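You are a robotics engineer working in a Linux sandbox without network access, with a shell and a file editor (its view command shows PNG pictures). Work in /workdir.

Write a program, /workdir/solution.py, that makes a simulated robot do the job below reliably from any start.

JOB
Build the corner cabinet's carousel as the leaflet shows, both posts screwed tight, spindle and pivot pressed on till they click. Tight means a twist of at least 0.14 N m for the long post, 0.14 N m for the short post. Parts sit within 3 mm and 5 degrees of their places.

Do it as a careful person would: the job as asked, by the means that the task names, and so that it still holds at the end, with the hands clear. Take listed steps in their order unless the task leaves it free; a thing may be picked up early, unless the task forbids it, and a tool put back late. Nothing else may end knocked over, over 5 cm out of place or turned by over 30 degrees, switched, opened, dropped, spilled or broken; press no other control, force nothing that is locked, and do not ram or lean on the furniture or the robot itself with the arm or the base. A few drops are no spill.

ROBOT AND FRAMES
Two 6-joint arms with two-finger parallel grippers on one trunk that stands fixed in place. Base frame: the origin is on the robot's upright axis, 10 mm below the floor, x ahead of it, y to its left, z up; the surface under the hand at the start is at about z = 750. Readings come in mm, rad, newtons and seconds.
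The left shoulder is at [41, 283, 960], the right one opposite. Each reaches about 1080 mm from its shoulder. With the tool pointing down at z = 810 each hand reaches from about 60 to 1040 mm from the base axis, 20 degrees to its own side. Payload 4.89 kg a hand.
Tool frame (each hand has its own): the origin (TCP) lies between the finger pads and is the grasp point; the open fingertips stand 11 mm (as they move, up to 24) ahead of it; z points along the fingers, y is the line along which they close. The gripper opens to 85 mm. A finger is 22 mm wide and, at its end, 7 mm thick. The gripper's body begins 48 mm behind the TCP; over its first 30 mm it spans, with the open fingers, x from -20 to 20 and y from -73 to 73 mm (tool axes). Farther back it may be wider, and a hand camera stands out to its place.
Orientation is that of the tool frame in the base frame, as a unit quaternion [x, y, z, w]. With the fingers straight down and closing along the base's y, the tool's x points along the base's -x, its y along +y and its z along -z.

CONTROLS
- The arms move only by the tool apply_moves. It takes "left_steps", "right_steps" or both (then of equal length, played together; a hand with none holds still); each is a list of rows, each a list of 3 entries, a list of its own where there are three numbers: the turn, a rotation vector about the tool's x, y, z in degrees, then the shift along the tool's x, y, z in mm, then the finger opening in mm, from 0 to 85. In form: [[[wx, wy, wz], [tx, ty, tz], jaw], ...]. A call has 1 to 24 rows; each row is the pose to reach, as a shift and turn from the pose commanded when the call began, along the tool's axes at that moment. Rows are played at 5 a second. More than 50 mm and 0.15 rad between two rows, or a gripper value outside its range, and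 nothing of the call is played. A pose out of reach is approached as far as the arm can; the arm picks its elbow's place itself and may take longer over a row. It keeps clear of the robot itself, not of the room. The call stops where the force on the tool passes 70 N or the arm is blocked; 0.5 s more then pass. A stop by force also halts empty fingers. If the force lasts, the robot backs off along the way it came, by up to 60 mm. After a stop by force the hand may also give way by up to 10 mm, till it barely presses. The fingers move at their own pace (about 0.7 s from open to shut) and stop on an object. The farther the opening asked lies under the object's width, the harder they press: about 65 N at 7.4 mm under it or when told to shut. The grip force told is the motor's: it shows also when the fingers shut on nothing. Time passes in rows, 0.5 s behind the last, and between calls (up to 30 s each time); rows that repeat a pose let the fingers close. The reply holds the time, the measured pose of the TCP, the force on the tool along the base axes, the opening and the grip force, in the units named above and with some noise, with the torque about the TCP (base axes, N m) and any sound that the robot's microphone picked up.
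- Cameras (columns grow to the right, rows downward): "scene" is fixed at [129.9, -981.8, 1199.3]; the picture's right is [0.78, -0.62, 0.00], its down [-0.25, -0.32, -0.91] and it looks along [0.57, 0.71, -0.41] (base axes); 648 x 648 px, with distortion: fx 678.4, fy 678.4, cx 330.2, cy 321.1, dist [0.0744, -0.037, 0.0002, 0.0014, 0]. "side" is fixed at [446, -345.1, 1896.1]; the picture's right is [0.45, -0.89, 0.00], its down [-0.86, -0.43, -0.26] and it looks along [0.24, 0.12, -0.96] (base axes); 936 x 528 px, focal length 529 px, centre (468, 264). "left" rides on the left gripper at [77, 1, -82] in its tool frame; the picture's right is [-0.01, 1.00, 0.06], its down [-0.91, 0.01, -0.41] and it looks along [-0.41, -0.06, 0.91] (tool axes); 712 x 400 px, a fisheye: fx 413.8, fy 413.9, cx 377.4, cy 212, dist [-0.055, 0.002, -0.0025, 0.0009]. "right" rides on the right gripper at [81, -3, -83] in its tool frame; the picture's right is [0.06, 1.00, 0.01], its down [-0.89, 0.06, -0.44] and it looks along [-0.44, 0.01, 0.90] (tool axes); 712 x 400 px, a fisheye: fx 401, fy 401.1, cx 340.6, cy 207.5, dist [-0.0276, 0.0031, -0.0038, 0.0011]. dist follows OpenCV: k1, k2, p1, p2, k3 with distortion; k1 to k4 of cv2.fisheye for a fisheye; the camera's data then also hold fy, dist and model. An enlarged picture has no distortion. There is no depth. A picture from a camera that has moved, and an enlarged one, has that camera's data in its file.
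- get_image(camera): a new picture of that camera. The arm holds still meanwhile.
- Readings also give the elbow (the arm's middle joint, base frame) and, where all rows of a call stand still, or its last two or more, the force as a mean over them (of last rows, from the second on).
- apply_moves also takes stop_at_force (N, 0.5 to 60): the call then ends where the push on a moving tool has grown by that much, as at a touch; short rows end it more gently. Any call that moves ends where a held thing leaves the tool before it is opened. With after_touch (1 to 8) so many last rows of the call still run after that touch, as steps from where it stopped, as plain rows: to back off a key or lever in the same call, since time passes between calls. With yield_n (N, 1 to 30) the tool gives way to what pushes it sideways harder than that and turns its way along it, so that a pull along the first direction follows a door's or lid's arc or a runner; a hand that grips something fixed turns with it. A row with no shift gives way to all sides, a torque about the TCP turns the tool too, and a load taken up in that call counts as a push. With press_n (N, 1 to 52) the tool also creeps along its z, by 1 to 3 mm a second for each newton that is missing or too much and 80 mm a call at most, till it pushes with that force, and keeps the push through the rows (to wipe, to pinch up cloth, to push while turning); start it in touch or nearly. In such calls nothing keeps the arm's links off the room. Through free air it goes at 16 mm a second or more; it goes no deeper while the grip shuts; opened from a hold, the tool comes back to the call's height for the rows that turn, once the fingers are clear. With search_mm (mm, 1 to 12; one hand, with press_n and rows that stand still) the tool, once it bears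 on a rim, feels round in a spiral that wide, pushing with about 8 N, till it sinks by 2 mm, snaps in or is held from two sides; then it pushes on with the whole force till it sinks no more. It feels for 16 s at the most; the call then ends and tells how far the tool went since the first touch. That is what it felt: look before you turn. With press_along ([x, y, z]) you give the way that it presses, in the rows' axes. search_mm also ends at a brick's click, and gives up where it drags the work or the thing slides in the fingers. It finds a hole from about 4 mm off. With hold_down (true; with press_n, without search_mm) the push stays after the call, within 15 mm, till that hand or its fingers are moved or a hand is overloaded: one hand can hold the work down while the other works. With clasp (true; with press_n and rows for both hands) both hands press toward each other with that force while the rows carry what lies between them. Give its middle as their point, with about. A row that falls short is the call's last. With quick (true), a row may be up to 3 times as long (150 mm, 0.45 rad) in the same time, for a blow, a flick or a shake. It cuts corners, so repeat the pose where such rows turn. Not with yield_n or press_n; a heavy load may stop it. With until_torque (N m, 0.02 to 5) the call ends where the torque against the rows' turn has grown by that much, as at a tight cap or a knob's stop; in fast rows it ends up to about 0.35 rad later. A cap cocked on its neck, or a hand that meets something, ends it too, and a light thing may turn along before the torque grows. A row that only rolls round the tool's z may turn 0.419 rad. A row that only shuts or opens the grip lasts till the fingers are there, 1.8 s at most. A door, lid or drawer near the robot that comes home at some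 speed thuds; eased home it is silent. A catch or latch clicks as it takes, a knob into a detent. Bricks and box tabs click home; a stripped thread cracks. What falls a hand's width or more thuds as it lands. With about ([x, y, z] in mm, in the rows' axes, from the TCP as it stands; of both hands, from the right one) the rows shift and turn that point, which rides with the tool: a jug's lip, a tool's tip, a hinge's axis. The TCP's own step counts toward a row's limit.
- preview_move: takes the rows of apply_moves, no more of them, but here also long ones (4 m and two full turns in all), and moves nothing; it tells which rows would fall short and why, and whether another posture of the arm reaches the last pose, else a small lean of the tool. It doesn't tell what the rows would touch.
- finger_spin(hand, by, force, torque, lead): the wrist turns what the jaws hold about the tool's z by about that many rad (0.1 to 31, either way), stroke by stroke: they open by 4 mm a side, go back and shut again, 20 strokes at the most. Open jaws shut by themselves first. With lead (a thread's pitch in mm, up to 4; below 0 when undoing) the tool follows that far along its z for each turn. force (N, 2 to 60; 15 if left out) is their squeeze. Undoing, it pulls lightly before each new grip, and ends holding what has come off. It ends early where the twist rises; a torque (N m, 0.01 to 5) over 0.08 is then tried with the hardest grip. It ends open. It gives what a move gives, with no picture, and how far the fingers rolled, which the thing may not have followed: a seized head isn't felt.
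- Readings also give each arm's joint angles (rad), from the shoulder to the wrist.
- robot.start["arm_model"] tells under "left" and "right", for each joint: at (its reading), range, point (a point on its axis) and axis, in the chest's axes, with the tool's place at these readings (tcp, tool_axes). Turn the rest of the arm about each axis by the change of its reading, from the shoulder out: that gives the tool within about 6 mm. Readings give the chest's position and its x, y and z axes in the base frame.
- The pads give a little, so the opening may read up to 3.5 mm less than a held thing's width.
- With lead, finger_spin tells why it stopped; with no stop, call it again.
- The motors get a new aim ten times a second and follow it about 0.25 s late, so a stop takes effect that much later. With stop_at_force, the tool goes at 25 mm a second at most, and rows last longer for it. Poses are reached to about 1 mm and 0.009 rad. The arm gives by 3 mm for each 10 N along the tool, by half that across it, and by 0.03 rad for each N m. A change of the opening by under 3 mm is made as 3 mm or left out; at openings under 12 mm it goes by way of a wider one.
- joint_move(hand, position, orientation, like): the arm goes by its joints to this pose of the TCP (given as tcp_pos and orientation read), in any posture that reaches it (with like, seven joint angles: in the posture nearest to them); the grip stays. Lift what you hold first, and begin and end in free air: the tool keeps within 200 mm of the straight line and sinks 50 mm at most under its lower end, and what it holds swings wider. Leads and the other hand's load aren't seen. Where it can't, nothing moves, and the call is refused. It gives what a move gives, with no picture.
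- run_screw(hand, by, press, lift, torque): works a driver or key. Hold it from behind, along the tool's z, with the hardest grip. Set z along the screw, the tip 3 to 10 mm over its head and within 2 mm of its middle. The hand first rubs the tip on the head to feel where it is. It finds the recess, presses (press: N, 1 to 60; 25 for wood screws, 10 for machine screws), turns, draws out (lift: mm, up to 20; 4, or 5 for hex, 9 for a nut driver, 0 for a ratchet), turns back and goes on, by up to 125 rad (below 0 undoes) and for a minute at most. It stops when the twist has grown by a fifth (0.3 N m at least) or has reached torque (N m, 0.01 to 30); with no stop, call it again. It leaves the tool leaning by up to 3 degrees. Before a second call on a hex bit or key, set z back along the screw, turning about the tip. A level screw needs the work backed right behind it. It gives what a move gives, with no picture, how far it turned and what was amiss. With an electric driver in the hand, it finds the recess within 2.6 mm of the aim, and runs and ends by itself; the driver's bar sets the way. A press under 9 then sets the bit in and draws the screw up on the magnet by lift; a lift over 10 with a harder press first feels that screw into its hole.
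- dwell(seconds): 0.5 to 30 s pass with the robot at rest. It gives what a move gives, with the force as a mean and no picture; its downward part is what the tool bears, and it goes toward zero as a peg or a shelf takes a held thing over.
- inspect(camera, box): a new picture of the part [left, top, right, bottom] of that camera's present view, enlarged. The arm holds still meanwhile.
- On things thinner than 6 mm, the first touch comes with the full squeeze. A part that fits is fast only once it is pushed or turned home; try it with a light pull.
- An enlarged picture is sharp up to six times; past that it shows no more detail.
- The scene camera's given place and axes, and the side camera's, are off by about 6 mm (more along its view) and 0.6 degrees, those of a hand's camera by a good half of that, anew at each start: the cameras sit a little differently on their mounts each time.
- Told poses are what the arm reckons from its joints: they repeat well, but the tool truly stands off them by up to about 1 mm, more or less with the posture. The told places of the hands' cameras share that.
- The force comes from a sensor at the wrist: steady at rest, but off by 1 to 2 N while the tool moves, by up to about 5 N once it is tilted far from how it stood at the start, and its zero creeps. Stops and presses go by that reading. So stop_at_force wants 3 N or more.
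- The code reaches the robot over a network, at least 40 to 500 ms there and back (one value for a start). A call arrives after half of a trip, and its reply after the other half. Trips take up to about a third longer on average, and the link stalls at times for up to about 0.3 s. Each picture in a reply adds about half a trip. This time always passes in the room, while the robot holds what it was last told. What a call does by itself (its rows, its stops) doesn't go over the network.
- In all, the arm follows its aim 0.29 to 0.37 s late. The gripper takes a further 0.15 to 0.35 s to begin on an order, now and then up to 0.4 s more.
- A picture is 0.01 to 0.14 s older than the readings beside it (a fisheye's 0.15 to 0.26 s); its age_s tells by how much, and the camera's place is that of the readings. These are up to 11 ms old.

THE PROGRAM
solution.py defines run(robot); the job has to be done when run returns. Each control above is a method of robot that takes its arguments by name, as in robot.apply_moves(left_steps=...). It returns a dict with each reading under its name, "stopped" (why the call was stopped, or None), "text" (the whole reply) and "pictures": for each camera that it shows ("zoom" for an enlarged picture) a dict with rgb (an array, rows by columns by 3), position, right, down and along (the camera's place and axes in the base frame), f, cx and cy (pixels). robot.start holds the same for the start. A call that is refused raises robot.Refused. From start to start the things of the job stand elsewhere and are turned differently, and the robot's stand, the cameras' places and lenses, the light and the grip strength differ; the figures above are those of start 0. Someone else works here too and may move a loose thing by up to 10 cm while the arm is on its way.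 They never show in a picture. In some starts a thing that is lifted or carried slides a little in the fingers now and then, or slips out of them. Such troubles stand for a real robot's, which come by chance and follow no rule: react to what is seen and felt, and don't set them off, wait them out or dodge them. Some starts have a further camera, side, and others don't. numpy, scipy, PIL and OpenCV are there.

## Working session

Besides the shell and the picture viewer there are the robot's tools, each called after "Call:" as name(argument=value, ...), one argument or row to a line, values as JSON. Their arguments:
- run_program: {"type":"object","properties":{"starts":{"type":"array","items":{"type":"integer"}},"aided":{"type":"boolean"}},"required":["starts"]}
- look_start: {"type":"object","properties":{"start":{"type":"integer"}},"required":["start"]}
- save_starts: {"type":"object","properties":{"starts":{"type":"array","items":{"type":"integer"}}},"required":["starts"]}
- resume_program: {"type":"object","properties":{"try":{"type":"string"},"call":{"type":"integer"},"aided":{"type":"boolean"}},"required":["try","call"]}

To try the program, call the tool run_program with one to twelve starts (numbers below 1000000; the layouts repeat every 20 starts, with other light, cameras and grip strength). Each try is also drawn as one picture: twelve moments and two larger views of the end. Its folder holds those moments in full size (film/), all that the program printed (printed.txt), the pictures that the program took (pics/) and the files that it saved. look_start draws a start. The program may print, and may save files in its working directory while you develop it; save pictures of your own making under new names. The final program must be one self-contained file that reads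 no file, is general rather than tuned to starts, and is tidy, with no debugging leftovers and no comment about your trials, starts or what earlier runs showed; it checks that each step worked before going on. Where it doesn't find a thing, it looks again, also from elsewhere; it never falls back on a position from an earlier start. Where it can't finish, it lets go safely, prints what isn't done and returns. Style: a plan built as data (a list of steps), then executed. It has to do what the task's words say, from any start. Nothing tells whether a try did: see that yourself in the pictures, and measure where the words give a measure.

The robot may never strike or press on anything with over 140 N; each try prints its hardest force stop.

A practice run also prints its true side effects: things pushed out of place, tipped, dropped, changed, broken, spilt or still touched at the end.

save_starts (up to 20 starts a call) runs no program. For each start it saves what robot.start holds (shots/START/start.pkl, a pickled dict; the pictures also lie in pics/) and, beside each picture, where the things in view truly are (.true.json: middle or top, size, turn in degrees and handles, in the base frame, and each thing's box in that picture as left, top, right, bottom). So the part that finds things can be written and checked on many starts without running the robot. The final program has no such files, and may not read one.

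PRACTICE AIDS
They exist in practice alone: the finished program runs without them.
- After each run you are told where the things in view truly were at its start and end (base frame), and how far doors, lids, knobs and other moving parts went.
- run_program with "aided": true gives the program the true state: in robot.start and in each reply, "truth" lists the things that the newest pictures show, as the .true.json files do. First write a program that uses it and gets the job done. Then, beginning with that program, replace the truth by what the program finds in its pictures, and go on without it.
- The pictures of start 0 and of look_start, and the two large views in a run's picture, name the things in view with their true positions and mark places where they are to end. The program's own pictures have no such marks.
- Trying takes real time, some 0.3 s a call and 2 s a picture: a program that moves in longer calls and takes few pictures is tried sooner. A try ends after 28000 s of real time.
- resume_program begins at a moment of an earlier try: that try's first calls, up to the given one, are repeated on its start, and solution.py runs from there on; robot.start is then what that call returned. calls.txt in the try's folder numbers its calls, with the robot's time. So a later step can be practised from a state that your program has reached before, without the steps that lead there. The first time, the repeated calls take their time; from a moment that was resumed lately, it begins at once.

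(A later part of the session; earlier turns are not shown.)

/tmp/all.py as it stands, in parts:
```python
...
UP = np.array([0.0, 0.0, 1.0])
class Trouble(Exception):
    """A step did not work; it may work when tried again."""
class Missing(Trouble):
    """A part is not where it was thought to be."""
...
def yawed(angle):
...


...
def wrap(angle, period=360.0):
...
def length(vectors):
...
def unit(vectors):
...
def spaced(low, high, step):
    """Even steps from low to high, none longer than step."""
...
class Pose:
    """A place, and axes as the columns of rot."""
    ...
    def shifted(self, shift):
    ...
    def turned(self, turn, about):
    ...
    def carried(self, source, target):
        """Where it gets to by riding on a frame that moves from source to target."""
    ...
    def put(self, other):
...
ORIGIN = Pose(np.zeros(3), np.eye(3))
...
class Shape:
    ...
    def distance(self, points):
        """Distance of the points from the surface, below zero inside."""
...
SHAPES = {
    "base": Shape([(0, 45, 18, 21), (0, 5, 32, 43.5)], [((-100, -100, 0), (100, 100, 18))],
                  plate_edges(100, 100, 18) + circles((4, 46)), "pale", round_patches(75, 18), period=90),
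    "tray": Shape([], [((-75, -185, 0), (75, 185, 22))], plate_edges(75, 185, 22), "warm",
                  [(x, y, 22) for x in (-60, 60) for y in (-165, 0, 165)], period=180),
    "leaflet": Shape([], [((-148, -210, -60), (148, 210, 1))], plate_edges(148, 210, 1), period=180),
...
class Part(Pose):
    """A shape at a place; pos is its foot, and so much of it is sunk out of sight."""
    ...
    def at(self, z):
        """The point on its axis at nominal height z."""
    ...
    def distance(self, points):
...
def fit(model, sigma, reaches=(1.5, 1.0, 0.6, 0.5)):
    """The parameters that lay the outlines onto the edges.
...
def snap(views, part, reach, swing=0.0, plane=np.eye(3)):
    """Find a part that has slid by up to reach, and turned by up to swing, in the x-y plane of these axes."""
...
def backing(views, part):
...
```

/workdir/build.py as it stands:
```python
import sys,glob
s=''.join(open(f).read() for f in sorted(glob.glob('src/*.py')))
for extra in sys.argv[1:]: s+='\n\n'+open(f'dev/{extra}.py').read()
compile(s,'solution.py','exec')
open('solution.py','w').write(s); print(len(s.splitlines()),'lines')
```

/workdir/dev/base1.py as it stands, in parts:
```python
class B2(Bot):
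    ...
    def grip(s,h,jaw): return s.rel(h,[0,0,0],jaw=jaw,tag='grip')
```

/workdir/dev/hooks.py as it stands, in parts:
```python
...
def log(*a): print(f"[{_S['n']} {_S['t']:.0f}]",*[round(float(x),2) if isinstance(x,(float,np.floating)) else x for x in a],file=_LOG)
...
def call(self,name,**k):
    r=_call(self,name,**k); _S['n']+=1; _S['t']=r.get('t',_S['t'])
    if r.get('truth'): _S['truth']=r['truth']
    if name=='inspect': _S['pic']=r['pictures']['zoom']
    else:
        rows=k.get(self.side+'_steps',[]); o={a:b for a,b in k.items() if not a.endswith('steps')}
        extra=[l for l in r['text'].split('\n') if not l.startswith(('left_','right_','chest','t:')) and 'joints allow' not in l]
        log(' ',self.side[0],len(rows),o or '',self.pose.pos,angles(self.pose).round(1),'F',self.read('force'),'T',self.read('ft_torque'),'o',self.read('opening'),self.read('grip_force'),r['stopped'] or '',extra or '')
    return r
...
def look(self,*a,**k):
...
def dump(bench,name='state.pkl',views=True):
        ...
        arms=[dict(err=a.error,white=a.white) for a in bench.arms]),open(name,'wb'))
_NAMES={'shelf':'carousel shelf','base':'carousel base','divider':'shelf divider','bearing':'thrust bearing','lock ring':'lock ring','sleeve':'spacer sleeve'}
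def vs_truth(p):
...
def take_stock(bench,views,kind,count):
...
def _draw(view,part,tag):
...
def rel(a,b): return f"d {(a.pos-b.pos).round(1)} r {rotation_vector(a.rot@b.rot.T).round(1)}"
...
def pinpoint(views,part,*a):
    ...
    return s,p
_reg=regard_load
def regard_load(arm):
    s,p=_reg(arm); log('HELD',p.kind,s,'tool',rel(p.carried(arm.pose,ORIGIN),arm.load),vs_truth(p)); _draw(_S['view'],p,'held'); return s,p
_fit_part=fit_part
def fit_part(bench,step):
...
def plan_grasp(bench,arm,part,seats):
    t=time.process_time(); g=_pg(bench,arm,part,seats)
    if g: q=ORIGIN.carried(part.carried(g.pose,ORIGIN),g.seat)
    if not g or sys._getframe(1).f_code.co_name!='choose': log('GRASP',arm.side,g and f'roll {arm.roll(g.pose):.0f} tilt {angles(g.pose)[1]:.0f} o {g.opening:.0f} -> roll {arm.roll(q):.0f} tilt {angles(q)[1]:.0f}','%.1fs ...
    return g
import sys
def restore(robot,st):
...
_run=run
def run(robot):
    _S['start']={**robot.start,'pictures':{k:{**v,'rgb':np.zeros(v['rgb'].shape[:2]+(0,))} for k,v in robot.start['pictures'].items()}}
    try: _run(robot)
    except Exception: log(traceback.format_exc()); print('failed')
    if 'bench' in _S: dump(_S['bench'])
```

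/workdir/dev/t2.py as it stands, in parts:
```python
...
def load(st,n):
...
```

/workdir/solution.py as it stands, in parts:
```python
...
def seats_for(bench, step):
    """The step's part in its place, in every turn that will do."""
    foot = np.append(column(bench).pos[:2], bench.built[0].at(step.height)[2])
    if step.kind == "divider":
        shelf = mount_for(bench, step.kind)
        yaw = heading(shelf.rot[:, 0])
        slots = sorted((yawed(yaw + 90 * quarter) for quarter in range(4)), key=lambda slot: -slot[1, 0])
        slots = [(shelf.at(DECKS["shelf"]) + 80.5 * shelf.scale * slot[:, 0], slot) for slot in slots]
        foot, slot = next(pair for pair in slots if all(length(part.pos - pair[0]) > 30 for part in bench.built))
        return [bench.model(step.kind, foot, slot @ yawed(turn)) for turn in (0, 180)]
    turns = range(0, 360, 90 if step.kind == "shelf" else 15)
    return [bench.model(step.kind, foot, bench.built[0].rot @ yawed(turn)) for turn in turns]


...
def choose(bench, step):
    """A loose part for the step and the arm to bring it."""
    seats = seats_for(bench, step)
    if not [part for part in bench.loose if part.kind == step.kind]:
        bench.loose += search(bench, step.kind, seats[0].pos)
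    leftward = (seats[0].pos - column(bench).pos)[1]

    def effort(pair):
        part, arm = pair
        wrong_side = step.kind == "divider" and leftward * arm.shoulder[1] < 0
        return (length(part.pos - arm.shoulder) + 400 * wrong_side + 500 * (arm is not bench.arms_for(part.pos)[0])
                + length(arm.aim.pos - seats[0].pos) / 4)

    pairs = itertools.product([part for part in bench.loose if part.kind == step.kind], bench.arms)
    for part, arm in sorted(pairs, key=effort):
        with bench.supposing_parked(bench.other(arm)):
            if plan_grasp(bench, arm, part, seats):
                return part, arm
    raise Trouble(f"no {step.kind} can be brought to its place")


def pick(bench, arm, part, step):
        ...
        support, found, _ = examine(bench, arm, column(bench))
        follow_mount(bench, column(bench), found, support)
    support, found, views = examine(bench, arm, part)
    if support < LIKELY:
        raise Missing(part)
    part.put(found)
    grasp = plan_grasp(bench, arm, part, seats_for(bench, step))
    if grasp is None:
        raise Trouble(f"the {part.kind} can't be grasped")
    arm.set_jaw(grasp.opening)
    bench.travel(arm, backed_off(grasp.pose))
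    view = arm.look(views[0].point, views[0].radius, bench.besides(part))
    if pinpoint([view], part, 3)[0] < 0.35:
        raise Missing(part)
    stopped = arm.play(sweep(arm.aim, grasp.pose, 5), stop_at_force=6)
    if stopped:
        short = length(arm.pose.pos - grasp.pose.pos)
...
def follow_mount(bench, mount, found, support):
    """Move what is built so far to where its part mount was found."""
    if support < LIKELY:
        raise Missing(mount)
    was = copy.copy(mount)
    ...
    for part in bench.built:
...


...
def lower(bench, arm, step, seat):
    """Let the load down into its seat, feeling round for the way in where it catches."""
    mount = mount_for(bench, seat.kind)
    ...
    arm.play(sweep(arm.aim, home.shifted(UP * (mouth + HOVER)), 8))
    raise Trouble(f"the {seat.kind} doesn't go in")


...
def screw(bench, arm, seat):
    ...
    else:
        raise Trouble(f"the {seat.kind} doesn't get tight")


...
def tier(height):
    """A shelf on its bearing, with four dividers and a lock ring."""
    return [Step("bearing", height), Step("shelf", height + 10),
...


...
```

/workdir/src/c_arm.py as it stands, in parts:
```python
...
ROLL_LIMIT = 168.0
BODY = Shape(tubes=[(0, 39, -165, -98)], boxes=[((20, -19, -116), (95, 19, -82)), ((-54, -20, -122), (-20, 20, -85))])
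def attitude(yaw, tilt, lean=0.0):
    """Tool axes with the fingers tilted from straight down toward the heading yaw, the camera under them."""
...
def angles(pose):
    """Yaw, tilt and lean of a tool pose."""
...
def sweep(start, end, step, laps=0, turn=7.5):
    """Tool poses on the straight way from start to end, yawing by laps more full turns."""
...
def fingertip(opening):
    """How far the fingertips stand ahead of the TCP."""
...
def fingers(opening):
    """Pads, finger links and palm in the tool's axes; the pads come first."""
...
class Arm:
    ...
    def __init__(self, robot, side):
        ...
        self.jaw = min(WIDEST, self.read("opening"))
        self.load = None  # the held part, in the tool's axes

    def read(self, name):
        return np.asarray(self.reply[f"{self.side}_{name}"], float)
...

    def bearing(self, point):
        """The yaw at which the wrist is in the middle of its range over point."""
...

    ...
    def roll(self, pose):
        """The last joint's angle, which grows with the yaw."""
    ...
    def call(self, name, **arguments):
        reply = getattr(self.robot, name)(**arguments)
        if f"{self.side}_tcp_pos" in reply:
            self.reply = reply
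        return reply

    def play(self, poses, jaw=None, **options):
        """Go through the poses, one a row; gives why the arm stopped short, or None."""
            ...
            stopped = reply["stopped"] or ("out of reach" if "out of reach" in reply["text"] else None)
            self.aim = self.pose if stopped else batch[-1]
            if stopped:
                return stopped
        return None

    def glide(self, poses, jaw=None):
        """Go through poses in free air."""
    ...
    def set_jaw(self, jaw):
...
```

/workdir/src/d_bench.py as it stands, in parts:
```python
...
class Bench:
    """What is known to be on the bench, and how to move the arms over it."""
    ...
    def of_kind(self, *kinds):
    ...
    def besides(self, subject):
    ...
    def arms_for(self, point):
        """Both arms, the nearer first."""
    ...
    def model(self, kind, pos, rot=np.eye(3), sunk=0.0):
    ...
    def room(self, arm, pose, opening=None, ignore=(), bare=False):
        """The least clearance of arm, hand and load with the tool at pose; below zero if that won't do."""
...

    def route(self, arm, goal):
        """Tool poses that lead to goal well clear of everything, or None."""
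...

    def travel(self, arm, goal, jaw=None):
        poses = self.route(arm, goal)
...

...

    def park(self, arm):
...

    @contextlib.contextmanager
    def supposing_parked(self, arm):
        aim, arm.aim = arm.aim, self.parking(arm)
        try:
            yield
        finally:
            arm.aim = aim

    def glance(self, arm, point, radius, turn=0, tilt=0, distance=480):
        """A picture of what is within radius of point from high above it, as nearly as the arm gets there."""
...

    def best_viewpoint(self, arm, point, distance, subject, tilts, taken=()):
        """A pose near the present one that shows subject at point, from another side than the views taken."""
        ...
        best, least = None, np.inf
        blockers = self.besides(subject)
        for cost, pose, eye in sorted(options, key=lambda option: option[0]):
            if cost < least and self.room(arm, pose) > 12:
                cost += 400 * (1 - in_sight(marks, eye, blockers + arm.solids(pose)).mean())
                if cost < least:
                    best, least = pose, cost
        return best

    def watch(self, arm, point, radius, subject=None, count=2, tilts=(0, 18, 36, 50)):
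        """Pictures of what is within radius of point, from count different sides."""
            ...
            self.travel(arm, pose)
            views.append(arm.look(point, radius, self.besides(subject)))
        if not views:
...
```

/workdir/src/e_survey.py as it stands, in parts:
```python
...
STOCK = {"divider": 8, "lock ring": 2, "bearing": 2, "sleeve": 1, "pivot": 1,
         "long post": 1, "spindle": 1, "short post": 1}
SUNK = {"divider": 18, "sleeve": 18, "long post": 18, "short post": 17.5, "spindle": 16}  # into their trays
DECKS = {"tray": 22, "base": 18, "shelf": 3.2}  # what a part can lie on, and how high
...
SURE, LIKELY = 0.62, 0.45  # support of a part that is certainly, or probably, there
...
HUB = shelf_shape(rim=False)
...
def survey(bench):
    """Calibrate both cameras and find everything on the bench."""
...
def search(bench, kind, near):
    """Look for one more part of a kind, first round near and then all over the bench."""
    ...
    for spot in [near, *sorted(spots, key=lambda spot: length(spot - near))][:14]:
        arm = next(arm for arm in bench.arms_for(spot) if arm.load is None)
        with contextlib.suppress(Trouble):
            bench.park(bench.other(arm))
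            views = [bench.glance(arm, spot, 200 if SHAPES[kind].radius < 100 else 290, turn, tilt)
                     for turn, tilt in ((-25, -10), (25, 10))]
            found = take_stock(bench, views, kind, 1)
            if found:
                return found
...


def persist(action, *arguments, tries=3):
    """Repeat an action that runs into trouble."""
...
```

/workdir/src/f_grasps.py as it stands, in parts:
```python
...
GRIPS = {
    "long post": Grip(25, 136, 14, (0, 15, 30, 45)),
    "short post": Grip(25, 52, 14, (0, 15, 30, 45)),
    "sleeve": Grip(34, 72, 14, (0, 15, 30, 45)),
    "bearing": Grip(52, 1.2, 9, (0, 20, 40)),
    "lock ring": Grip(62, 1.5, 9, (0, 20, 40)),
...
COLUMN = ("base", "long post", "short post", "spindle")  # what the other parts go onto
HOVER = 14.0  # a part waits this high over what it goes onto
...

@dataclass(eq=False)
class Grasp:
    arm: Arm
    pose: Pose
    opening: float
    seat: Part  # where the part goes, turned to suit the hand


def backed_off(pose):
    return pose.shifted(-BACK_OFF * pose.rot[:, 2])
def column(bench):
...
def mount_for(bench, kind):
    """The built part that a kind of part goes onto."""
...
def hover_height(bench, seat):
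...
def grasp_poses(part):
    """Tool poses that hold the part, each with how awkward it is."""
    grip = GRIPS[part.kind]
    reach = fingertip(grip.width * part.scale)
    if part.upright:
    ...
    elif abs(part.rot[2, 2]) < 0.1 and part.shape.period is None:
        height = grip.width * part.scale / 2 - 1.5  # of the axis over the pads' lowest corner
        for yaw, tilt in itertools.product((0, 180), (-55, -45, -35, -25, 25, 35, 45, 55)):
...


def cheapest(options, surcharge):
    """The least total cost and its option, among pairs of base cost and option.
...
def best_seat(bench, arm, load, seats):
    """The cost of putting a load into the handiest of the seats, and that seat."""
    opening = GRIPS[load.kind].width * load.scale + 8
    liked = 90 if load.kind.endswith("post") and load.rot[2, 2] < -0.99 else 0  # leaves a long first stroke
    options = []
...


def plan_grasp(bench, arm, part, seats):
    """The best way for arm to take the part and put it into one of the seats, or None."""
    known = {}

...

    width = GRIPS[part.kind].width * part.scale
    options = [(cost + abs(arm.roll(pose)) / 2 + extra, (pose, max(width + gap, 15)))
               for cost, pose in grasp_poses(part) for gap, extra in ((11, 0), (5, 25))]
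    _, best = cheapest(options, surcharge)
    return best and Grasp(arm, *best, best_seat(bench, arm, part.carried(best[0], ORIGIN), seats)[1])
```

```bash
cd /workdir
cat > src/g_steps.py <<'E'


# ------------------------------------------------------- finding and fetching

def seats_for(bench, step):
    """The step's part in its place, in every turn that will do."""
    foot = np.append(column(bench).pos[:2], bench.built[0].at(step.height)[2])
    if step.kind == "divider":
        shelf = mount_for(bench, step.kind)
        slots = [shelf.rot @ yawed(90 * quarter) for quarter in range(4)]
        slots = [(shelf.at(DECKS["shelf"]) + 80.5 * shelf.scale * slot[:, 0], slot) for slot in slots]
        free = [pair for pair in slots if all(length(part.pos - pair[0]) > 30 for part in bench.built)]
        foot, slot = max(free, key=lambda pair: pair[0][1])
        return [bench.model(step.kind, foot, slot @ yawed(turn)) for turn in (0, 180)]
    turns = range(0, 360, 90 if step.kind == "shelf" else 15)
    return [bench.model(step.kind, foot, bench.built[0].rot @ yawed(turn)) for turn in turns]


def focus(part):
    """The point to look at on a part, and how much round it to take in."""
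    point = part.at(max(part.shape.height - 25, part.shape.height / 2)) if part.upright else part.middle
    return point, 60 if part.upright and part.shape.period is None else part.radius + 15


def examine(bench, arm, part):
    """Look closely at a part from two sides; gives it as found."""
    views = bench.watch(arm, *focus(part), part)
    guesses = [part] if part.upright else [part, part.moved(turn=180 * UP)]
    support, found = max((pinpoint(views, guess, 10, 6, 3 if len(views) > 1 else 0) for guess in guesses),
                         key=lambda pair: pair[0])
    if support < LIKELY:
        raise Missing(part)
    return found


def follow_mount(bench, mount, found):
    """Move what is built so far to where its part mount was found."""
    was = copy.copy(mount)
    riders = bench.built[bench.built.index(mount):] if mount.shape.period else []
    for part in bench.built:
        part.put(part.carried(was, found) if part in riders else part.shifted(found.pos - was.pos))


def relocate(bench, part):
    """Find a part again that has been moved, alone or with what bears it."""
    trays = [tray for tray in bench.of_kind("tray") if tray.distance(part.pos) < 3]
    if part in bench.built:
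        bearer, group = [other for other in bench.built if other.kind in DECKS][-1], bench.built
    elif trays:
        bearer, group = trays[0], [other for other in bench.parts if trays[0].distance(other.pos) < 3]
    else:
        bearer, group = part, [part]
    views = bench.glances(bearer.middle, bearer.radius + 120)
    for view in views:
        view.blockers = [solid for solid in view.blockers if solid not in group]
    support, found = pinpoint(views, bearer, 120, 45)
    moved = support > LIKELY and length(found.marks - bearer.marks).max() > 4
    if moved and bearer.kind in DECKS:
        was = copy.copy(bearer)
        for other in group:
            other.put(other.carried(was, found))
    elif part in bench.loose:
        bench.loose.remove(part)
        bench.loose += search(bench, part.kind, part.pos)


def choose(bench, step):
    """A loose part for the step and the arm to bring it."""
    seats = seats_for(bench, step)
    if not [part for part in bench.loose if part.kind == step.kind]:
        bench.loose += search(bench, step.kind, seats[0].pos)
    leftward = (seats[0].pos - column(bench).pos)[1]

    def effort(pair):
        part, arm = pair
        wrong_side = step.kind == "divider" and leftward * arm.shoulder[1] < 0
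        return (length(part.pos - arm.shoulder) + 400 * wrong_side + 500 * (arm is not bench.arms_for(part.pos)[0])
                + length(arm.aim.pos - seats[0].pos) / 4)

    pairs = itertools.product([part for part in bench.loose if part.kind == step.kind], bench.arms)
    for part, arm in sorted(pairs, key=effort):
        with bench.supposing_parked(bench.other(arm)):
            if plan_grasp(bench, arm, part, seats):
                return part, arm
    raise Trouble(f"no {step.kind} can be brought to its place")


def fetch(bench, step):
    """Take up a part for the step; gives the arm that holds it."""
    part, arm = choose(bench, step)
    bench.park(bench.other(arm))
    if step.kind == "shelf":  # once held, it hides the post
        follow_mount(bench, column(bench), examine(bench, arm, column(bench)))
    part.put(examine(bench, arm, part))
    grasp = plan_grasp(bench, arm, part, seats_for(bench, step))
    if grasp is None:
        raise Trouble(f"the {part.kind} can't be grasped")
    seize(bench, arm, part, *grasp)
    bench.loose.remove(part)
    arm.load, arm.source = replace(part.carried(arm.pose, ORIGIN), sunk=0.0), part
    lift = next((h for h in range(20, 240, 10) if not 0 > bench.room(arm, arm.aim.shifted(UP * h)) - 12 > -99), 40)
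    arm.glide(sweep(arm.aim, arm.aim.shifted(UP * lift), 8))
    return arm


def seize(bench, arm, part, pose, opening):
    """Bring the open fingers round the part and shut them."""
    arm.set_jaw(opening)
    bench.travel(arm, backed_off(pose))
    if pinpoint([arm.look(*focus(part), bench.besides(part))], part, 3)[0] < 0.35:
        raise Missing(part)
    if arm.play(sweep(arm.aim, pose, 5), stop_at_force=6):
        arm.play([arm.aim.shifted(UP * 0.8)])
    if length(arm.pose.pos - pose.pos) < 3.3:
        arm.set_jaw(0)
        if arm.grips(width_of(part)):
            return
        arm.set_jaw(opening)
    arm.play([backed_off(arm.aim)])
    raise Missing(part)


# ----------------------------------------------------------------- placing

def fit_load(views, held, tool, slid):
    """Fit a held part, which may have slid between the pads; gives its support, and the part."""
    sigma = [0.3, 0.7, 0.3, 0.5, 0.2, 0.5]
    if slid:
        held, sigma = snap(views, held, 15, 20, tool[:, [2, 0, 1]]), [2, 1, 2, 0.5, 2, 0.5]
    x = fit(lambda x: [(view, held.moved(tool @ x[:3], tool @ x[3:])) for view in views], sigma)
    held = held.moved(tool @ x[:3], tool @ x[3:])
    return backing(views, held), held


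def regard_load(arm):
    """Measure the load with the hand's own camera; gives whether it still lies as it was taken."""
    held = arm.held
    eye = arm.camera.carried(ORIGIN, arm.pose).pos
    rays = unit((replace(held, shape=HUB) if held.kind == "shelf" else held).marks - eye)
    middle = unit(rays.min(0) + rays.max(0))
    view = arm.look(eye + 100 * middle, 100 * length(rays - middle).max() + 10)
    view.blockers.pop()
    support, held = fit_load([view], held, arm.pose.rot, slid=False)
    if support > SURE:
        arm.load = held.carried(arm.pose, ORIGIN)
    return support > SURE


def ask_other_hand(bench, arm, mount):
    """Measure the load against the mount under it with the other hand's camera."""
    held, helper = arm.held, bench.other(arm)
    point = (held.middle + mount.top) / 2
    views = bench.watch(helper, point, length(point - held.middle) + held.radius, held, tilts=(25, 40, 55, 70))
    bench.park(helper)
    support, found = fit_load(views, held, arm.pose.rot, slid=True)
    if support < LIKELY:
        raise Trouble(f"the {held.kind} can't be made out in the fingers")
    for view in views:
        view.blockers = [found if solid is mount else solid for solid in view.blockers]
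    support, seen = pinpoint(views, mount, 3)
    arm.load = found.shifted((mount.pos - seen.pos) * (support > LIKELY)).carried(arm.pose, ORIGIN)


def regard_mount(bench, arm, seat, above):
    """Go to the pose above by way of another side, and measure from both what the load goes onto."""
    mount = mount_for(bench, seat.kind)
    sides = [above.turned(UP * turn, mount.pos) for turn in (50, -50, 35, -35)]
    sides = [pose for pose in sides if bench.room(arm, pose) > 5]
    sides.sort(key=lambda pose: abs(arm.roll(pose) - arm.roll(arm.aim)) + abs(arm.roll(pose) - arm.roll(above)))
    point, radius = (mount.top - 12 * UP, 50) if seat.kind != "divider" else ((2 * seat.middle + mount.top) / 3, 100)
    views = []
    for pose in [*sides[:1], above]:
        bench.travel(arm, pose)
        views.append(arm.look(point, radius, bench.besides(mount)))
    support, found = pinpoint(views, mount, 15, 10 if mount.kind == "shelf" else 0, 1.5)
    if support < LIKELY:
        raise Missing(mount)
    follow_mount(bench, mount, found if mount.kind == "shelf" else replace(found, rot=mount.rot))


def line_up(bench, arm, step, doubtful):
    """Bring the load over its seat and measure both; gives the seat."""
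    _, seat = best_seat(bench, arm, arm.load, seats_for(bench, step))
    if seat is None:
        put_back(bench, arm)
        raise Trouble(f"the {step.kind} can't be put in as it is held")
    mount = mount_for(bench, step.kind)
    was = copy.copy(mount)
    above = ORIGIN.carried(arm.load, seat).shifted(UP * (hover_height(bench, seat) + 18))
    if step.kind == "shelf":
        bench.travel(arm, above)
    else:
        regard_mount(bench, arm, seat, above)
    if not regard_load(arm) or doubtful:
        ask_other_hand(bench, arm, mount)
    return seat.carried(was, mount)


def lower(bench, arm, step, seat):
    """Let the load down into its seat, feeling round for the way in where it catches."""
    home = ORIGIN.carried(arm.load, seat)
    mouth = hover_height(bench, seat) - HOVER
    rest = step.proud * bench.scale
    end, force, creep = (0.7, 4, 1.2) if seat.kind == "divider" else (min(rest, 4) - 4, 8, 1.5)
    arm.glide(sweep(arm.aim, home.shifted(UP * (mouth + 5)), 15))
    offsets = [np.zeros(3)] + [yawed(turn)[:, 0] * size for size in (1.1, 2.2) for turn in (0, 180, 60, 240, 120, 300)]
    for offset in offsets:
        heights = [arm.aim.pos[2] - home.pos[2]]
        while heights[-1] > end:
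            slow = heights[-1] > mouth - 24 or heights[-1] < rest + 8
            heights.append(max(end, heights[-1] - (creep if slow else 5)))
        arm.play([home.shifted(offset + UP * height) for height in heights], stop_at_force=force)
        if arm.pose.pos[2] - home.pos[2] < rest + 2.5:
            return
        arm.play([arm.aim.shifted(UP * 2.5)])
    arm.play(sweep(arm.aim, home.shifted(UP * (mouth + HOVER)), 8))
    raise Trouble(f"the {seat.kind} doesn't go in")


def let_go(arm):
    """Open the fingers and back off."""
    load, arm.load = arm.load, None
    arm.set_jaw(max(15, width_of(load) + 8))
    arm.glide(sweep(arm.aim, backed_off(arm.aim), 14))


def put_back(bench, arm):
    """Return the load to where it was taken from."""
    pose = ORIGIN.carried(arm.load, arm.source)
    bench.travel(arm, pose.shifted(UP * (arm.source.sunk + 25)))
    arm.play(sweep(arm.aim, pose, 3), stop_at_force=6)
    bench.loose.append(arm.source)
    let_go(arm)


# --------------------------------------------------------------- fastening

LEAD = 1.5  # of the posts' threads, in a turn
SNUG, TIGHT = 0.1, 0.35  # N m


def rest(bench, arm, seat):
    """Leave the part to its own weight."""
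    let_go(arm)


def twist(arm, seat, turn, pace, **options):
    """Turn the tool clockwise about the seat's axis, following the thread; gives why it stopped."""
    start = arm.aim
    return arm.play([start.turned(-UP * angle, seat.pos).shifted(-UP * LEAD * angle / 360)
                     for angle in spaced(0, turn, pace)[1:]], **options)


def stroke_left(arm):
    return arm.roll(arm.aim) + ROLL_LIMIT - 2


def bear_down(arm, depth):
    """Aim this far under where the tool is, so that the arm's give makes the push."""
    arm.play(sweep(arm.aim, arm.aim.shifted(UP * (arm.pose.pos[2] - depth - arm.aim.pos[2])), 4))


def regrip(bench, arm, seat):
    """Take the post anew from straight above, with the wrist turned all the way back."""
    post = replace(seat, pos=np.append(seat.pos[:2], max(seat.pos[2], arm.held.pos[2])))
    pose = Pose(next(grasp_poses(post))[1].pos, attitude(arm.bearing(post.pos) + ROLL_LIMIT - 2, 0))
    bear_down(arm, 0)
    if arm.aim.rot[2, 2] < -0.995:
        arm.load = None
        arm.set_jaw(width_of(post) + 9)
        arm.glide([pose.turned(UP * angle, pose.pos) for angle in spaced(arm.roll(arm.aim) - arm.roll(pose), 0, 22)])
    else:
        let_go(arm)
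        bench.travel(arm, backed_off(backed_off(pose)), width_of(post) + 25)
        arm.glide(sweep(arm.aim, pose, 8))
    arm.set_jaw(0)
    arm.load = post.carried(arm.pose, ORIGIN)


def tighten(arm, seat):
    """Turn on bit by bit, pushing so that the base stays; gives whether the post has got tight."""
    bear_down(arm, 11)
    for _ in range(12):
        twist(arm, seat, 4, 2)
        if arm.read("ft_torque")[2] > TIGHT:
            return True
    return False


def screw(bench, arm, seat):
    """Run a post down its thread, stroke by stroke, and tighten it."""
    turns = itertools.takewhile(lambda turn: bench.room(arm, arm.aim.turned(-UP * turn, seat.pos), bare=True) > 8,
                                range(10, 130, 10))
    bear_down(arm, 1.5)
    twist(arm, seat, max(turns, default=0), 7.5)  # starts the thread, so that the post stands by itself
    regrip(bench, arm, seat)
    for _ in range(12):
        bear_down(arm, 2.5)
        snug = twist(arm, seat, stroke_left(arm), 14, until_torque=SNUG)
        if stroke_left(arm) < 50:
            regrip(bench, arm, seat)
        if snug and tighten(arm, seat):
            bear_down(arm, 0)
            return let_go(arm)
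    if arm.play(sweep(arm.aim, arm.pose.shifted(UP * 15), 1), stop_at_force=10):
        let_go(arm)
    raise Trouble(f"the {seat.kind} doesn't get tight")


def press(bench, arm, seat):
    """Push a part home with the shut fingers, harder and harder till it clicks."""
    let_go(arm)
    home = Pose(seat.top + UP * fingertip(0), attitude(arm.bearing(seat.pos), 0))
    with bench.including(seat.shifted(UP * 12)):
        bench.travel(arm, home.shifted(UP * 30))
    arm.set_jaw(0)
    clicked = False
    for force in (6, 22, 40, 58, 60):
        if not clicked:
            arm.play(sweep(arm.aim, home.shifted(-UP * (force * 0.55 + 2)), 2), stop_at_force=force)
            clicked = "click" in arm.reply["text"]
    arm.glide(sweep(arm.aim, home.shifted(UP * 30), 10), 40)
    if not clicked:
        raise Trouble(f"the {seat.kind} doesn't click")


# -------------------------------------------------------------------- plan

@dataclass(frozen=True)
class Step:
    kind: str
    height: float  # of the part's foot over the bench, at nominal size
    fasten: object = rest
    proud: float = 0.0  # how much higher it stands before it is fastened


def tier(height):
    """A shelf on its bearing, with four dividers and a lock ring."""
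    return [Step("bearing", height), Step("shelf", height + 10),
            *(Step("divider", height + 13) for _ in range(4)), Step("lock ring", height + 50)]


PLAN = [
    Step("long post", 32, screw, 8),
    *tier(32),
    Step("sleeve", 94),
    Step("short post", 202, screw, 10),
    *tier(194),
    Step("spindle", 270, press, 10),
    Step("pivot", 310, press, 8),
]


def confirm(bench, arm, seat):
    """Check that a part sits in its seat, and count it as built."""
    found = examine(bench, arm, seat)
    if length(found.pos - seat.pos) > 3:
        bench.loose.append(found)
        raise Trouble(f"the {seat.kind} doesn't sit in its place")
    bench.built.append(seat)
    if seat.kind in COLUMN:
        follow_mount(bench, seat, found)
    else:
        seat.put(found)


def fit_part(bench, step):
    """One attempt at a step; it goes on with a part that is still held from the last."""
    holders = [arm for arm in bench.arms if arm.load is not None]
    arm = holders[0] if holders else fetch(bench, step)
    seat = line_up(bench, arm, step, doubtful=bool(holders))
    lower(bench, arm, step, seat)
    step.fasten(bench, arm, seat)
    confirm(bench, arm, seat)


def carry_out(bench, step):
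    """Do a step, finding again what has gone astray on the way."""
    try:
        fit_part(bench, step)
    except Missing as trouble:
        if trouble.part in bench.parts:
            relocate(bench, trouble.part)
        else:
            bench.loose += search(bench, step.kind, trouble.part.middle)
        raise


def withdraw(bench):
    """Put down what is held and take the hands out of the way."""
    for arm in sorted(bench.arms, key=lambda arm: arm.load is not None):
        if arm.load is not None:
            with contextlib.suppress(Trouble):
                put_back(bench, arm)
        with contextlib.suppress(Trouble):
            persist(bench.park, arm)


def run(robot):
    bench = Bench(robot)
    remaining = list(PLAN)
    try:
        survey(bench)
        while remaining:
            persist(carry_out, bench, remaining[0], tries=5)
            remaining.pop(0)
        print("The carousel is built.")
    except Trouble as trouble:
        print(f"Stopped, as {trouble}. Not fitted: {', '.join(step.kind for step in remaining)}.")
    withdraw(bench)
E
python3 - <<'E'
import re
def sub(f,a,b,n=1):
    s=open(f).read(); assert a in s,(f,a); open(f,'w').write(s.replace(a,b,n))
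f='src/f_grasps.py'
sub(f,'''@dataclass(eq=False)
class Grasp:
    arm: Arm
    pose: Pose
    opening: float
    seat: Part  # where the part goes, turned to suit the hand


''','''def width_of(part):
    return GRIPS[part.kind].width * part.scale


''')
sub(f,"reach = fingertip(grip.width * part.scale)","reach = fingertip(width_of(part))")
sub(f,"height = grip.width * part.scale / 2 - 1.5","height = width_of(part) / 2 - 1.5")
sub(f,"opening = GRIPS[load.kind].width * load.scale + 8","opening = width_of(load) + 8")
sub(f,'''    """The best way for arm to take the part and put it into one of the seats, or None."""''','''    """The best pose and opening for arm to take the part and put it into one of the seats, or None."""''')
sub(f,'''    width = GRIPS[part.kind].width * part.scale
    options = [(cost + abs(arm.roll(pose)) / 2 + extra, (pose, max(width + gap, 15)))''','''    options = [(cost + abs(arm.roll(pose)) / 2 + extra, (pose, max(width_of(part) + gap, 15)))''')
sub(f,'''    _, best = cheapest(options, surcharge)
    return best and Grasp(arm, *best, best_seat(bench, arm, part.carried(best[0], ORIGIN), seats)[1])''','''    return cheapest(options, surcharge)[1]''')
sub(f,'''    liked = 90 if load.kind.endswith("post") and load.rot[2, 2] < -0.99 else 0  # leaves a long first stroke''','''    liked = 50 if load.kind.endswith("post") else 0  # leaves room to start the thread''')
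f='src/c_arm.py'
sub(f,'''        self.load = None  # the held part, in the tool's axes
''','''        self.load = None  # the held part, in the tool's axes
        self.source = None  # that part as it rested before
''')
sub(f,'''    def bearing(self, point):''','''    def grips(self, width):
        return max(1.0, width - 5) < self.opening < width + 2.5

    def bearing(self, point):''')
sub(f,'''        reply = getattr(self.robot, name)(**arguments)
''','''        try:
            reply = getattr(self.robot, name)(**arguments)
        except self.robot.Refused as refusal:
            raise Trouble(f"a call was refused: {refusal}") from refusal
''')
sub(f,'''            self.aim = self.pose if stopped else batch[-1]
''','''            self.aim = self.pose if stopped else batch[-1]
            if self.load is not None and self.opening < 1.0:
                lost, self.load = self.held, None
                raise Missing(lost)
''')
f='src/d_bench.py'
s=open(f).read()
a=s.index('    def route(self'); b=s.index('    def travel(self')
s=s[:a]+'''    def detours(self, arm, start, goal):
        """Lists of poses by way of which the tool might get from start to goal, the shortest first."""
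        home = np.append(arm.shoulder[:2] + unit((goal.pos - arm.shoulder)[:2]) * 560, 0)
        lowest = max(start.pos[2], goal.pos[2])
        if length((goal.pos - start.pos)[:2]) > 160:
            lowest = max(lowest, self.level + 150)
        else:
            yield []
        for lift, pull in sorted(itertools.product((0, 50, 110, 190, 280), (0, 0.25, 0.6, 1)),
                                 key=lambda option: option[0] + 250 * option[1]):
            places = (end.pos + pull * (home - end.pos) for end in (start, goal))
            yield [Pose(np.append(place[:2], lowest + lift), end.rot) for place, end in zip(places, (start, goal))]

    def route(self, arm, goal):
        """Tool poses that lead to goal well clear of everything, or None."""
        start = arm.aim
        ends = [(start, max(-10, self.room(arm, start))), (goal, self.room(arm, goal))]

        def clear(pose, margin, growth):
            wanted = min(margin, *(room - 3 + growth * length(pose.pos - end.pos) for end, room in ends))
            return self.room(arm, pose) >= wanted

        for margins in ((25, 0.2), (12, 0.04)) if ends[1][1] >= 0 else ():
            for between in self.detours(arm, start, goal):
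                poses = []
                for first, last in itertools.pairwise([start, *between, goal]):
                    if length(last.pos - first.pos) > 0.01 or last.rot is not first.rot:
                        swing = arm.roll(last) - arm.roll(first) - wrap(angles(last) - angles(first))[0]
                        poses += sweep(first, last, 45 if arm.load is None else 32, round(swing / 360)) + [last]
                if all(clear(poses[i], *margins) for i in np.argsort(np.arange(len(poses)) * 0.618 % 1)):
                    return poses or [goal]
        return None

'''+s[b:]
s=s.replace('''    def glance(self, arm,''','''    @contextlib.contextmanager
    def including(self, part):
        self.fixtures.append(part)
        try:
            yield
        finally:
            self.fixtures.remove(part)

    def glance(self, arm,''')
s=s.replace('''    def best_viewpoint(self''','''    def glances(self, point, radius):
        """Two such pictures from different sides, by the nearest free hand."""
        arm = next(arm for arm in self.arms_for(point) if arm.load is None)
        self.park(self.other(arm))
        return [self.glance(arm, point, radius, turn, tilt) for turn, tilt in ((-25, -10), (25, 10))]

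    def screens(self, arm, subject):
        """What may hide subject from the arm's camera, apart from its own fingers."""
        other = self.other(arm)
        hand = [Part(other.aim.pos, other.aim.rot, "hand", shape) for shape in (BODY, fingers(round(other.opening)))]
        return self.besides(subject) + hand

    def best_viewpoint(self''')
s=s.replace("        blockers = self.besides(subject)\n","        blockers = self.screens(arm, subject)\n")
s=s.replace('''                if cost < least:
                    best, least''','''                if cost < least and self.route(arm, pose):
                    best, least''')
s=s.replace("views.append(arm.look(point, radius, self.besides(subject)))","views.append(arm.look(point, radius, self.screens(arm, subject)))")
open(f,'w').write(s)
f='src/e_survey.py'
sub(f,'''        arm = next(arm for arm in bench.arms_for(spot) if arm.load is None)
        with contextlib.suppress(Trouble):
            bench.park(bench.other(arm))
            views = [bench.glance(arm, spot, 200 if SHAPES[kind].radius < 100 else 290, turn, tilt)
                     for turn, tilt in ((-25, -10), (25, 10))]
            found = take_stock(bench, views, kind, 1)
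''','''        with contextlib.suppress(Trouble):
            found = take_stock(bench, bench.glances(spot, 200 if SHAPES[kind].radius < 100 else 290), kind, 1)
''')
f='dev/hooks.py'
s=open(f).read()
a=s.index('_reg=regard_load'); b=s.index('_fit_part=fit_part')
s=s[:a]+'''_fl=fit_load
def fit_load(views,held,tool,slid):
    s,p=_fl(views,held,tool,slid); T=Pose(held.pos,tool); log('HELD',p.kind,'other' if slid else 'own',s,'tool',rel(p.carried(T,ORIGIN),held.carried(T,ORIGIN)),vs_truth(p))
    for v in views: _draw(v,p,'held')
    return s,p
'''+s[b:]
a=s.index('    if g: q=ORIGIN'); b=s.index('import sys')
s=s[:a]+'''    if not g or sys._getframe(1).f_code.co_name!='choose': log('GRASP',arm.side,g and f'roll {arm.roll(g[0]):.0f} tilt {angles(g[0])[1]:.0f} o {g[1]:.0f}','%.1fs'%(time.process_time()-t))
    return g
'''+s[b:]
s=s.replace("r['stopped'] or '',extra or '')","(r['stopped'] or '').split('):')[-1][:40],[e[:150] for e in extra if e and not e.startswith('stopped in row')] or '')")
open(f,'w').write(s)
open('dev/resume.py','w').write('''def run(robot):
    name,k0,k1=open('/workdir/dev/resume.txt').read().split()
    b=restore(robot,pickle.load(open(f'/workdir/runs/{name}/state_{k0}.pkl','rb')))
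    try:
        for step in PLAN[int(k0):int(k1)]: persist(carry_out,b,step,tries=4)
        print('done')
    except Exception: log(traceback.format_exc()); print('failed')
    withdraw(b); dump(b)
''')
E
python3 build.py hooks
```

```text
1770 lines
```

Call:
run_program(
  starts=[7,2],
  aided=true,
)

```text
start 7: the program ran to its end; ended at 481 s after 199 calls; force stops 0; side effects: none; picture: runs/013_start7/film.png
truly, at the start (base frame, mm): carousel base middle [462.0, -170.0, 760.0], turned -76.0 degrees; thrust bearing middle [711.0, 92.0, 764.0], turned 159.0 degrees; carousel shelf middle [484.0, 157.0, 757.0], turned -172.0 degrees; shelf divider middle [780.0, -70.0, 767.0], turned -173.0 degrees; shelf divider middle [776.0, -33.0, 767.0], turned -173.0 degrees; shelf divider middle [772.0, 5.0, 767.0], turned -173.0 degrees; shelf divider middle [767.0, 42.0, 767.0], turned -173.0 degrees; lock ring middle [781.0, 131.0, 765.0], turned -166.0 degrees; spacer sleeve middle [707.0, 219.0, 790.0], turned 78.0 degrees; thrust bearing middle [721.0, -443.0, 764.0], turned -159.0 degrees; carousel shelf middle [458.0, -566.0, 757.0], turned -136.0 degrees; shelf divider middle [738.0, -260.0, 767.0], turned -172.0 degrees; shelf divider middle [743.0, -297.0, 767.0], turned -172.0 degrees; shelf divider middle [748.0, -335.0, 767.0], turned -172.0 degrees; shelf divider middle [753.0, -372.0, 767.0], turned -172.0 degrees; lock ring middle [793.0, -431.0, 765.0], turned 6.0 degrees
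truly, at the end (base frame, mm): carousel base middle [462.0, -169.0, 760.0], turned -77.0 degrees; thrust bearing middle [711.0, 92.0, 764.0], turned 159.0 degrees; carousel shelf middle [484.0, 157.0, 757.0], turned -172.0 degrees; shelf divider middle [780.0, -70.0, 767.0], turned -173.0 degrees; shelf divider middle [776.0, -33.0, 767.0], turned -173.0 degrees; shelf divider middle [772.0, 5.0, 767.0], turned -173.0 degrees; shelf divider middle [767.0, 42.0, 767.0], turned -173.0 degrees; lock ring middle [781.0, 131.0, 765.0], turned -166.0 degrees; spacer sleeve middle [707.0, 219.0, 790.0], turned 78.0 degrees; thrust bearing middle [462.0, -170.0, 773.0], turned -146.0 degrees; carousel shelf middle [458.0, -564.0, 757.0], turned -136.0 degrees; shelf divider middle [738.0, -260.0, 767.0], turned -172.0 degrees; shelf divider middle [743.0, -297.0, 767.0], turned -172.0 degrees; shelf divider middle [748.0, -335.0, 767.0], turned -172.0 degrees; shelf divider middle [753.0, -372.0, 767.0], turned -172.0 degrees; lock ring middle [793.0, -431.0, 765.0], turned 6.0 degrees
Stopped, as the left arm was stopped: out of reach. Not fitted: shelf, divider, divider, divider, divider, lock ring, sleeve, short post, bearing, shelf, divider, divider, divider, divider, lock ring, spindle, pivot.

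start 2: the program ran to its end; ended at 1523 s after 621 calls; force stops 0; side effects: none; picture: runs/013_start2/film.png
truly, at the start (base frame, mm): carousel base middle [581.0, -82.0, 760.0], turned 102.0 degrees; thrust bearing middle [669.0, 197.0, 764.0], turned -41.0 degrees; carousel shelf middle [473.0, 191.0, 757.0], turned 169.0 degrees; shelf divider middle [791.0, 68.0, 768.0], turned -154.0 degrees; shelf divider middle [775.0, 101.0, 768.0], turned -154.0 degrees; shelf divider middle [758.0, 134.0, 768.0], turned -154.0 degrees; shelf divider middle [742.0, 167.0, 768.0], turned -154.0 degrees; lock ring middle [727.0, 245.0, 765.0], turned 78.0 degrees; spacer sleeve middle [627.0, 311.0, 791.0], turned -35.0 degrees; thrust bearing middle [822.0, -310.0, 764.0], turned 159.0 degrees; carousel shelf middle [592.0, -356.0, 757.0], turned -153.0 degrees; shelf divider middle [828.0, -115.0, 768.0], turned -168.0 degrees; shelf divider middle [836.0, -151.0, 768.0], turned -168.0 degrees; shelf divider middle [843.0, -187.0, 768.0], turned -168.0 degrees; shelf divider middle [851.0, -224.0, 768.0], turned -168.0 degrees; lock ring middle [903.0, -262.0, 765.0], turned -148.0 degrees
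truly, at the end (base frame, mm): carousel base middle [582.0, -81.0, 760.0], turned 96.0 degrees; thrust bearing middle [581.0, -81.0, 774.0], turned -61.0 degrees; carousel shelf middle [582.0, -81.0, 798.0], turned 100.0 degrees; shelf divider middle [659.0, -64.0, 966.0], turned -167.0 degrees; shelf divider middle [565.0, -4.0, 966.0], turned 103.0 degrees; shelf divider middle [660.0, -67.0, 808.0], turned 10.0 degrees; shelf divider middle [568.0, -3.0, 808.0], turned 100.0 degrees; lock ring middle [582.0, -82.0, 824.0], turned 13.0 degrees; spacer sleeve middle [582.0, -81.0, 878.0], turned -70.0 degrees; thrust bearing middle [582.0, -82.0, 932.0], turned -173.0 degrees; carousel shelf middle [582.0, -82.0, 956.0], turned -77.0 degrees; shelf divider middle [599.0, -158.0, 966.0], turned -77.0 degrees; shelf divider middle [505.0, -99.0, 966.0], turned -167.0 degrees; shelf divider middle [596.0, -158.0, 808.0], turned -80.0 degrees; shelf divider middle [504.0, -95.0, 808.0], turned -170.0 degrees; lock ring middle [583.0, -81.0, 982.0], turned -106.0 degrees
Stopped, as the right camera can't get a view. Not fitted: spindle, pivot.
```

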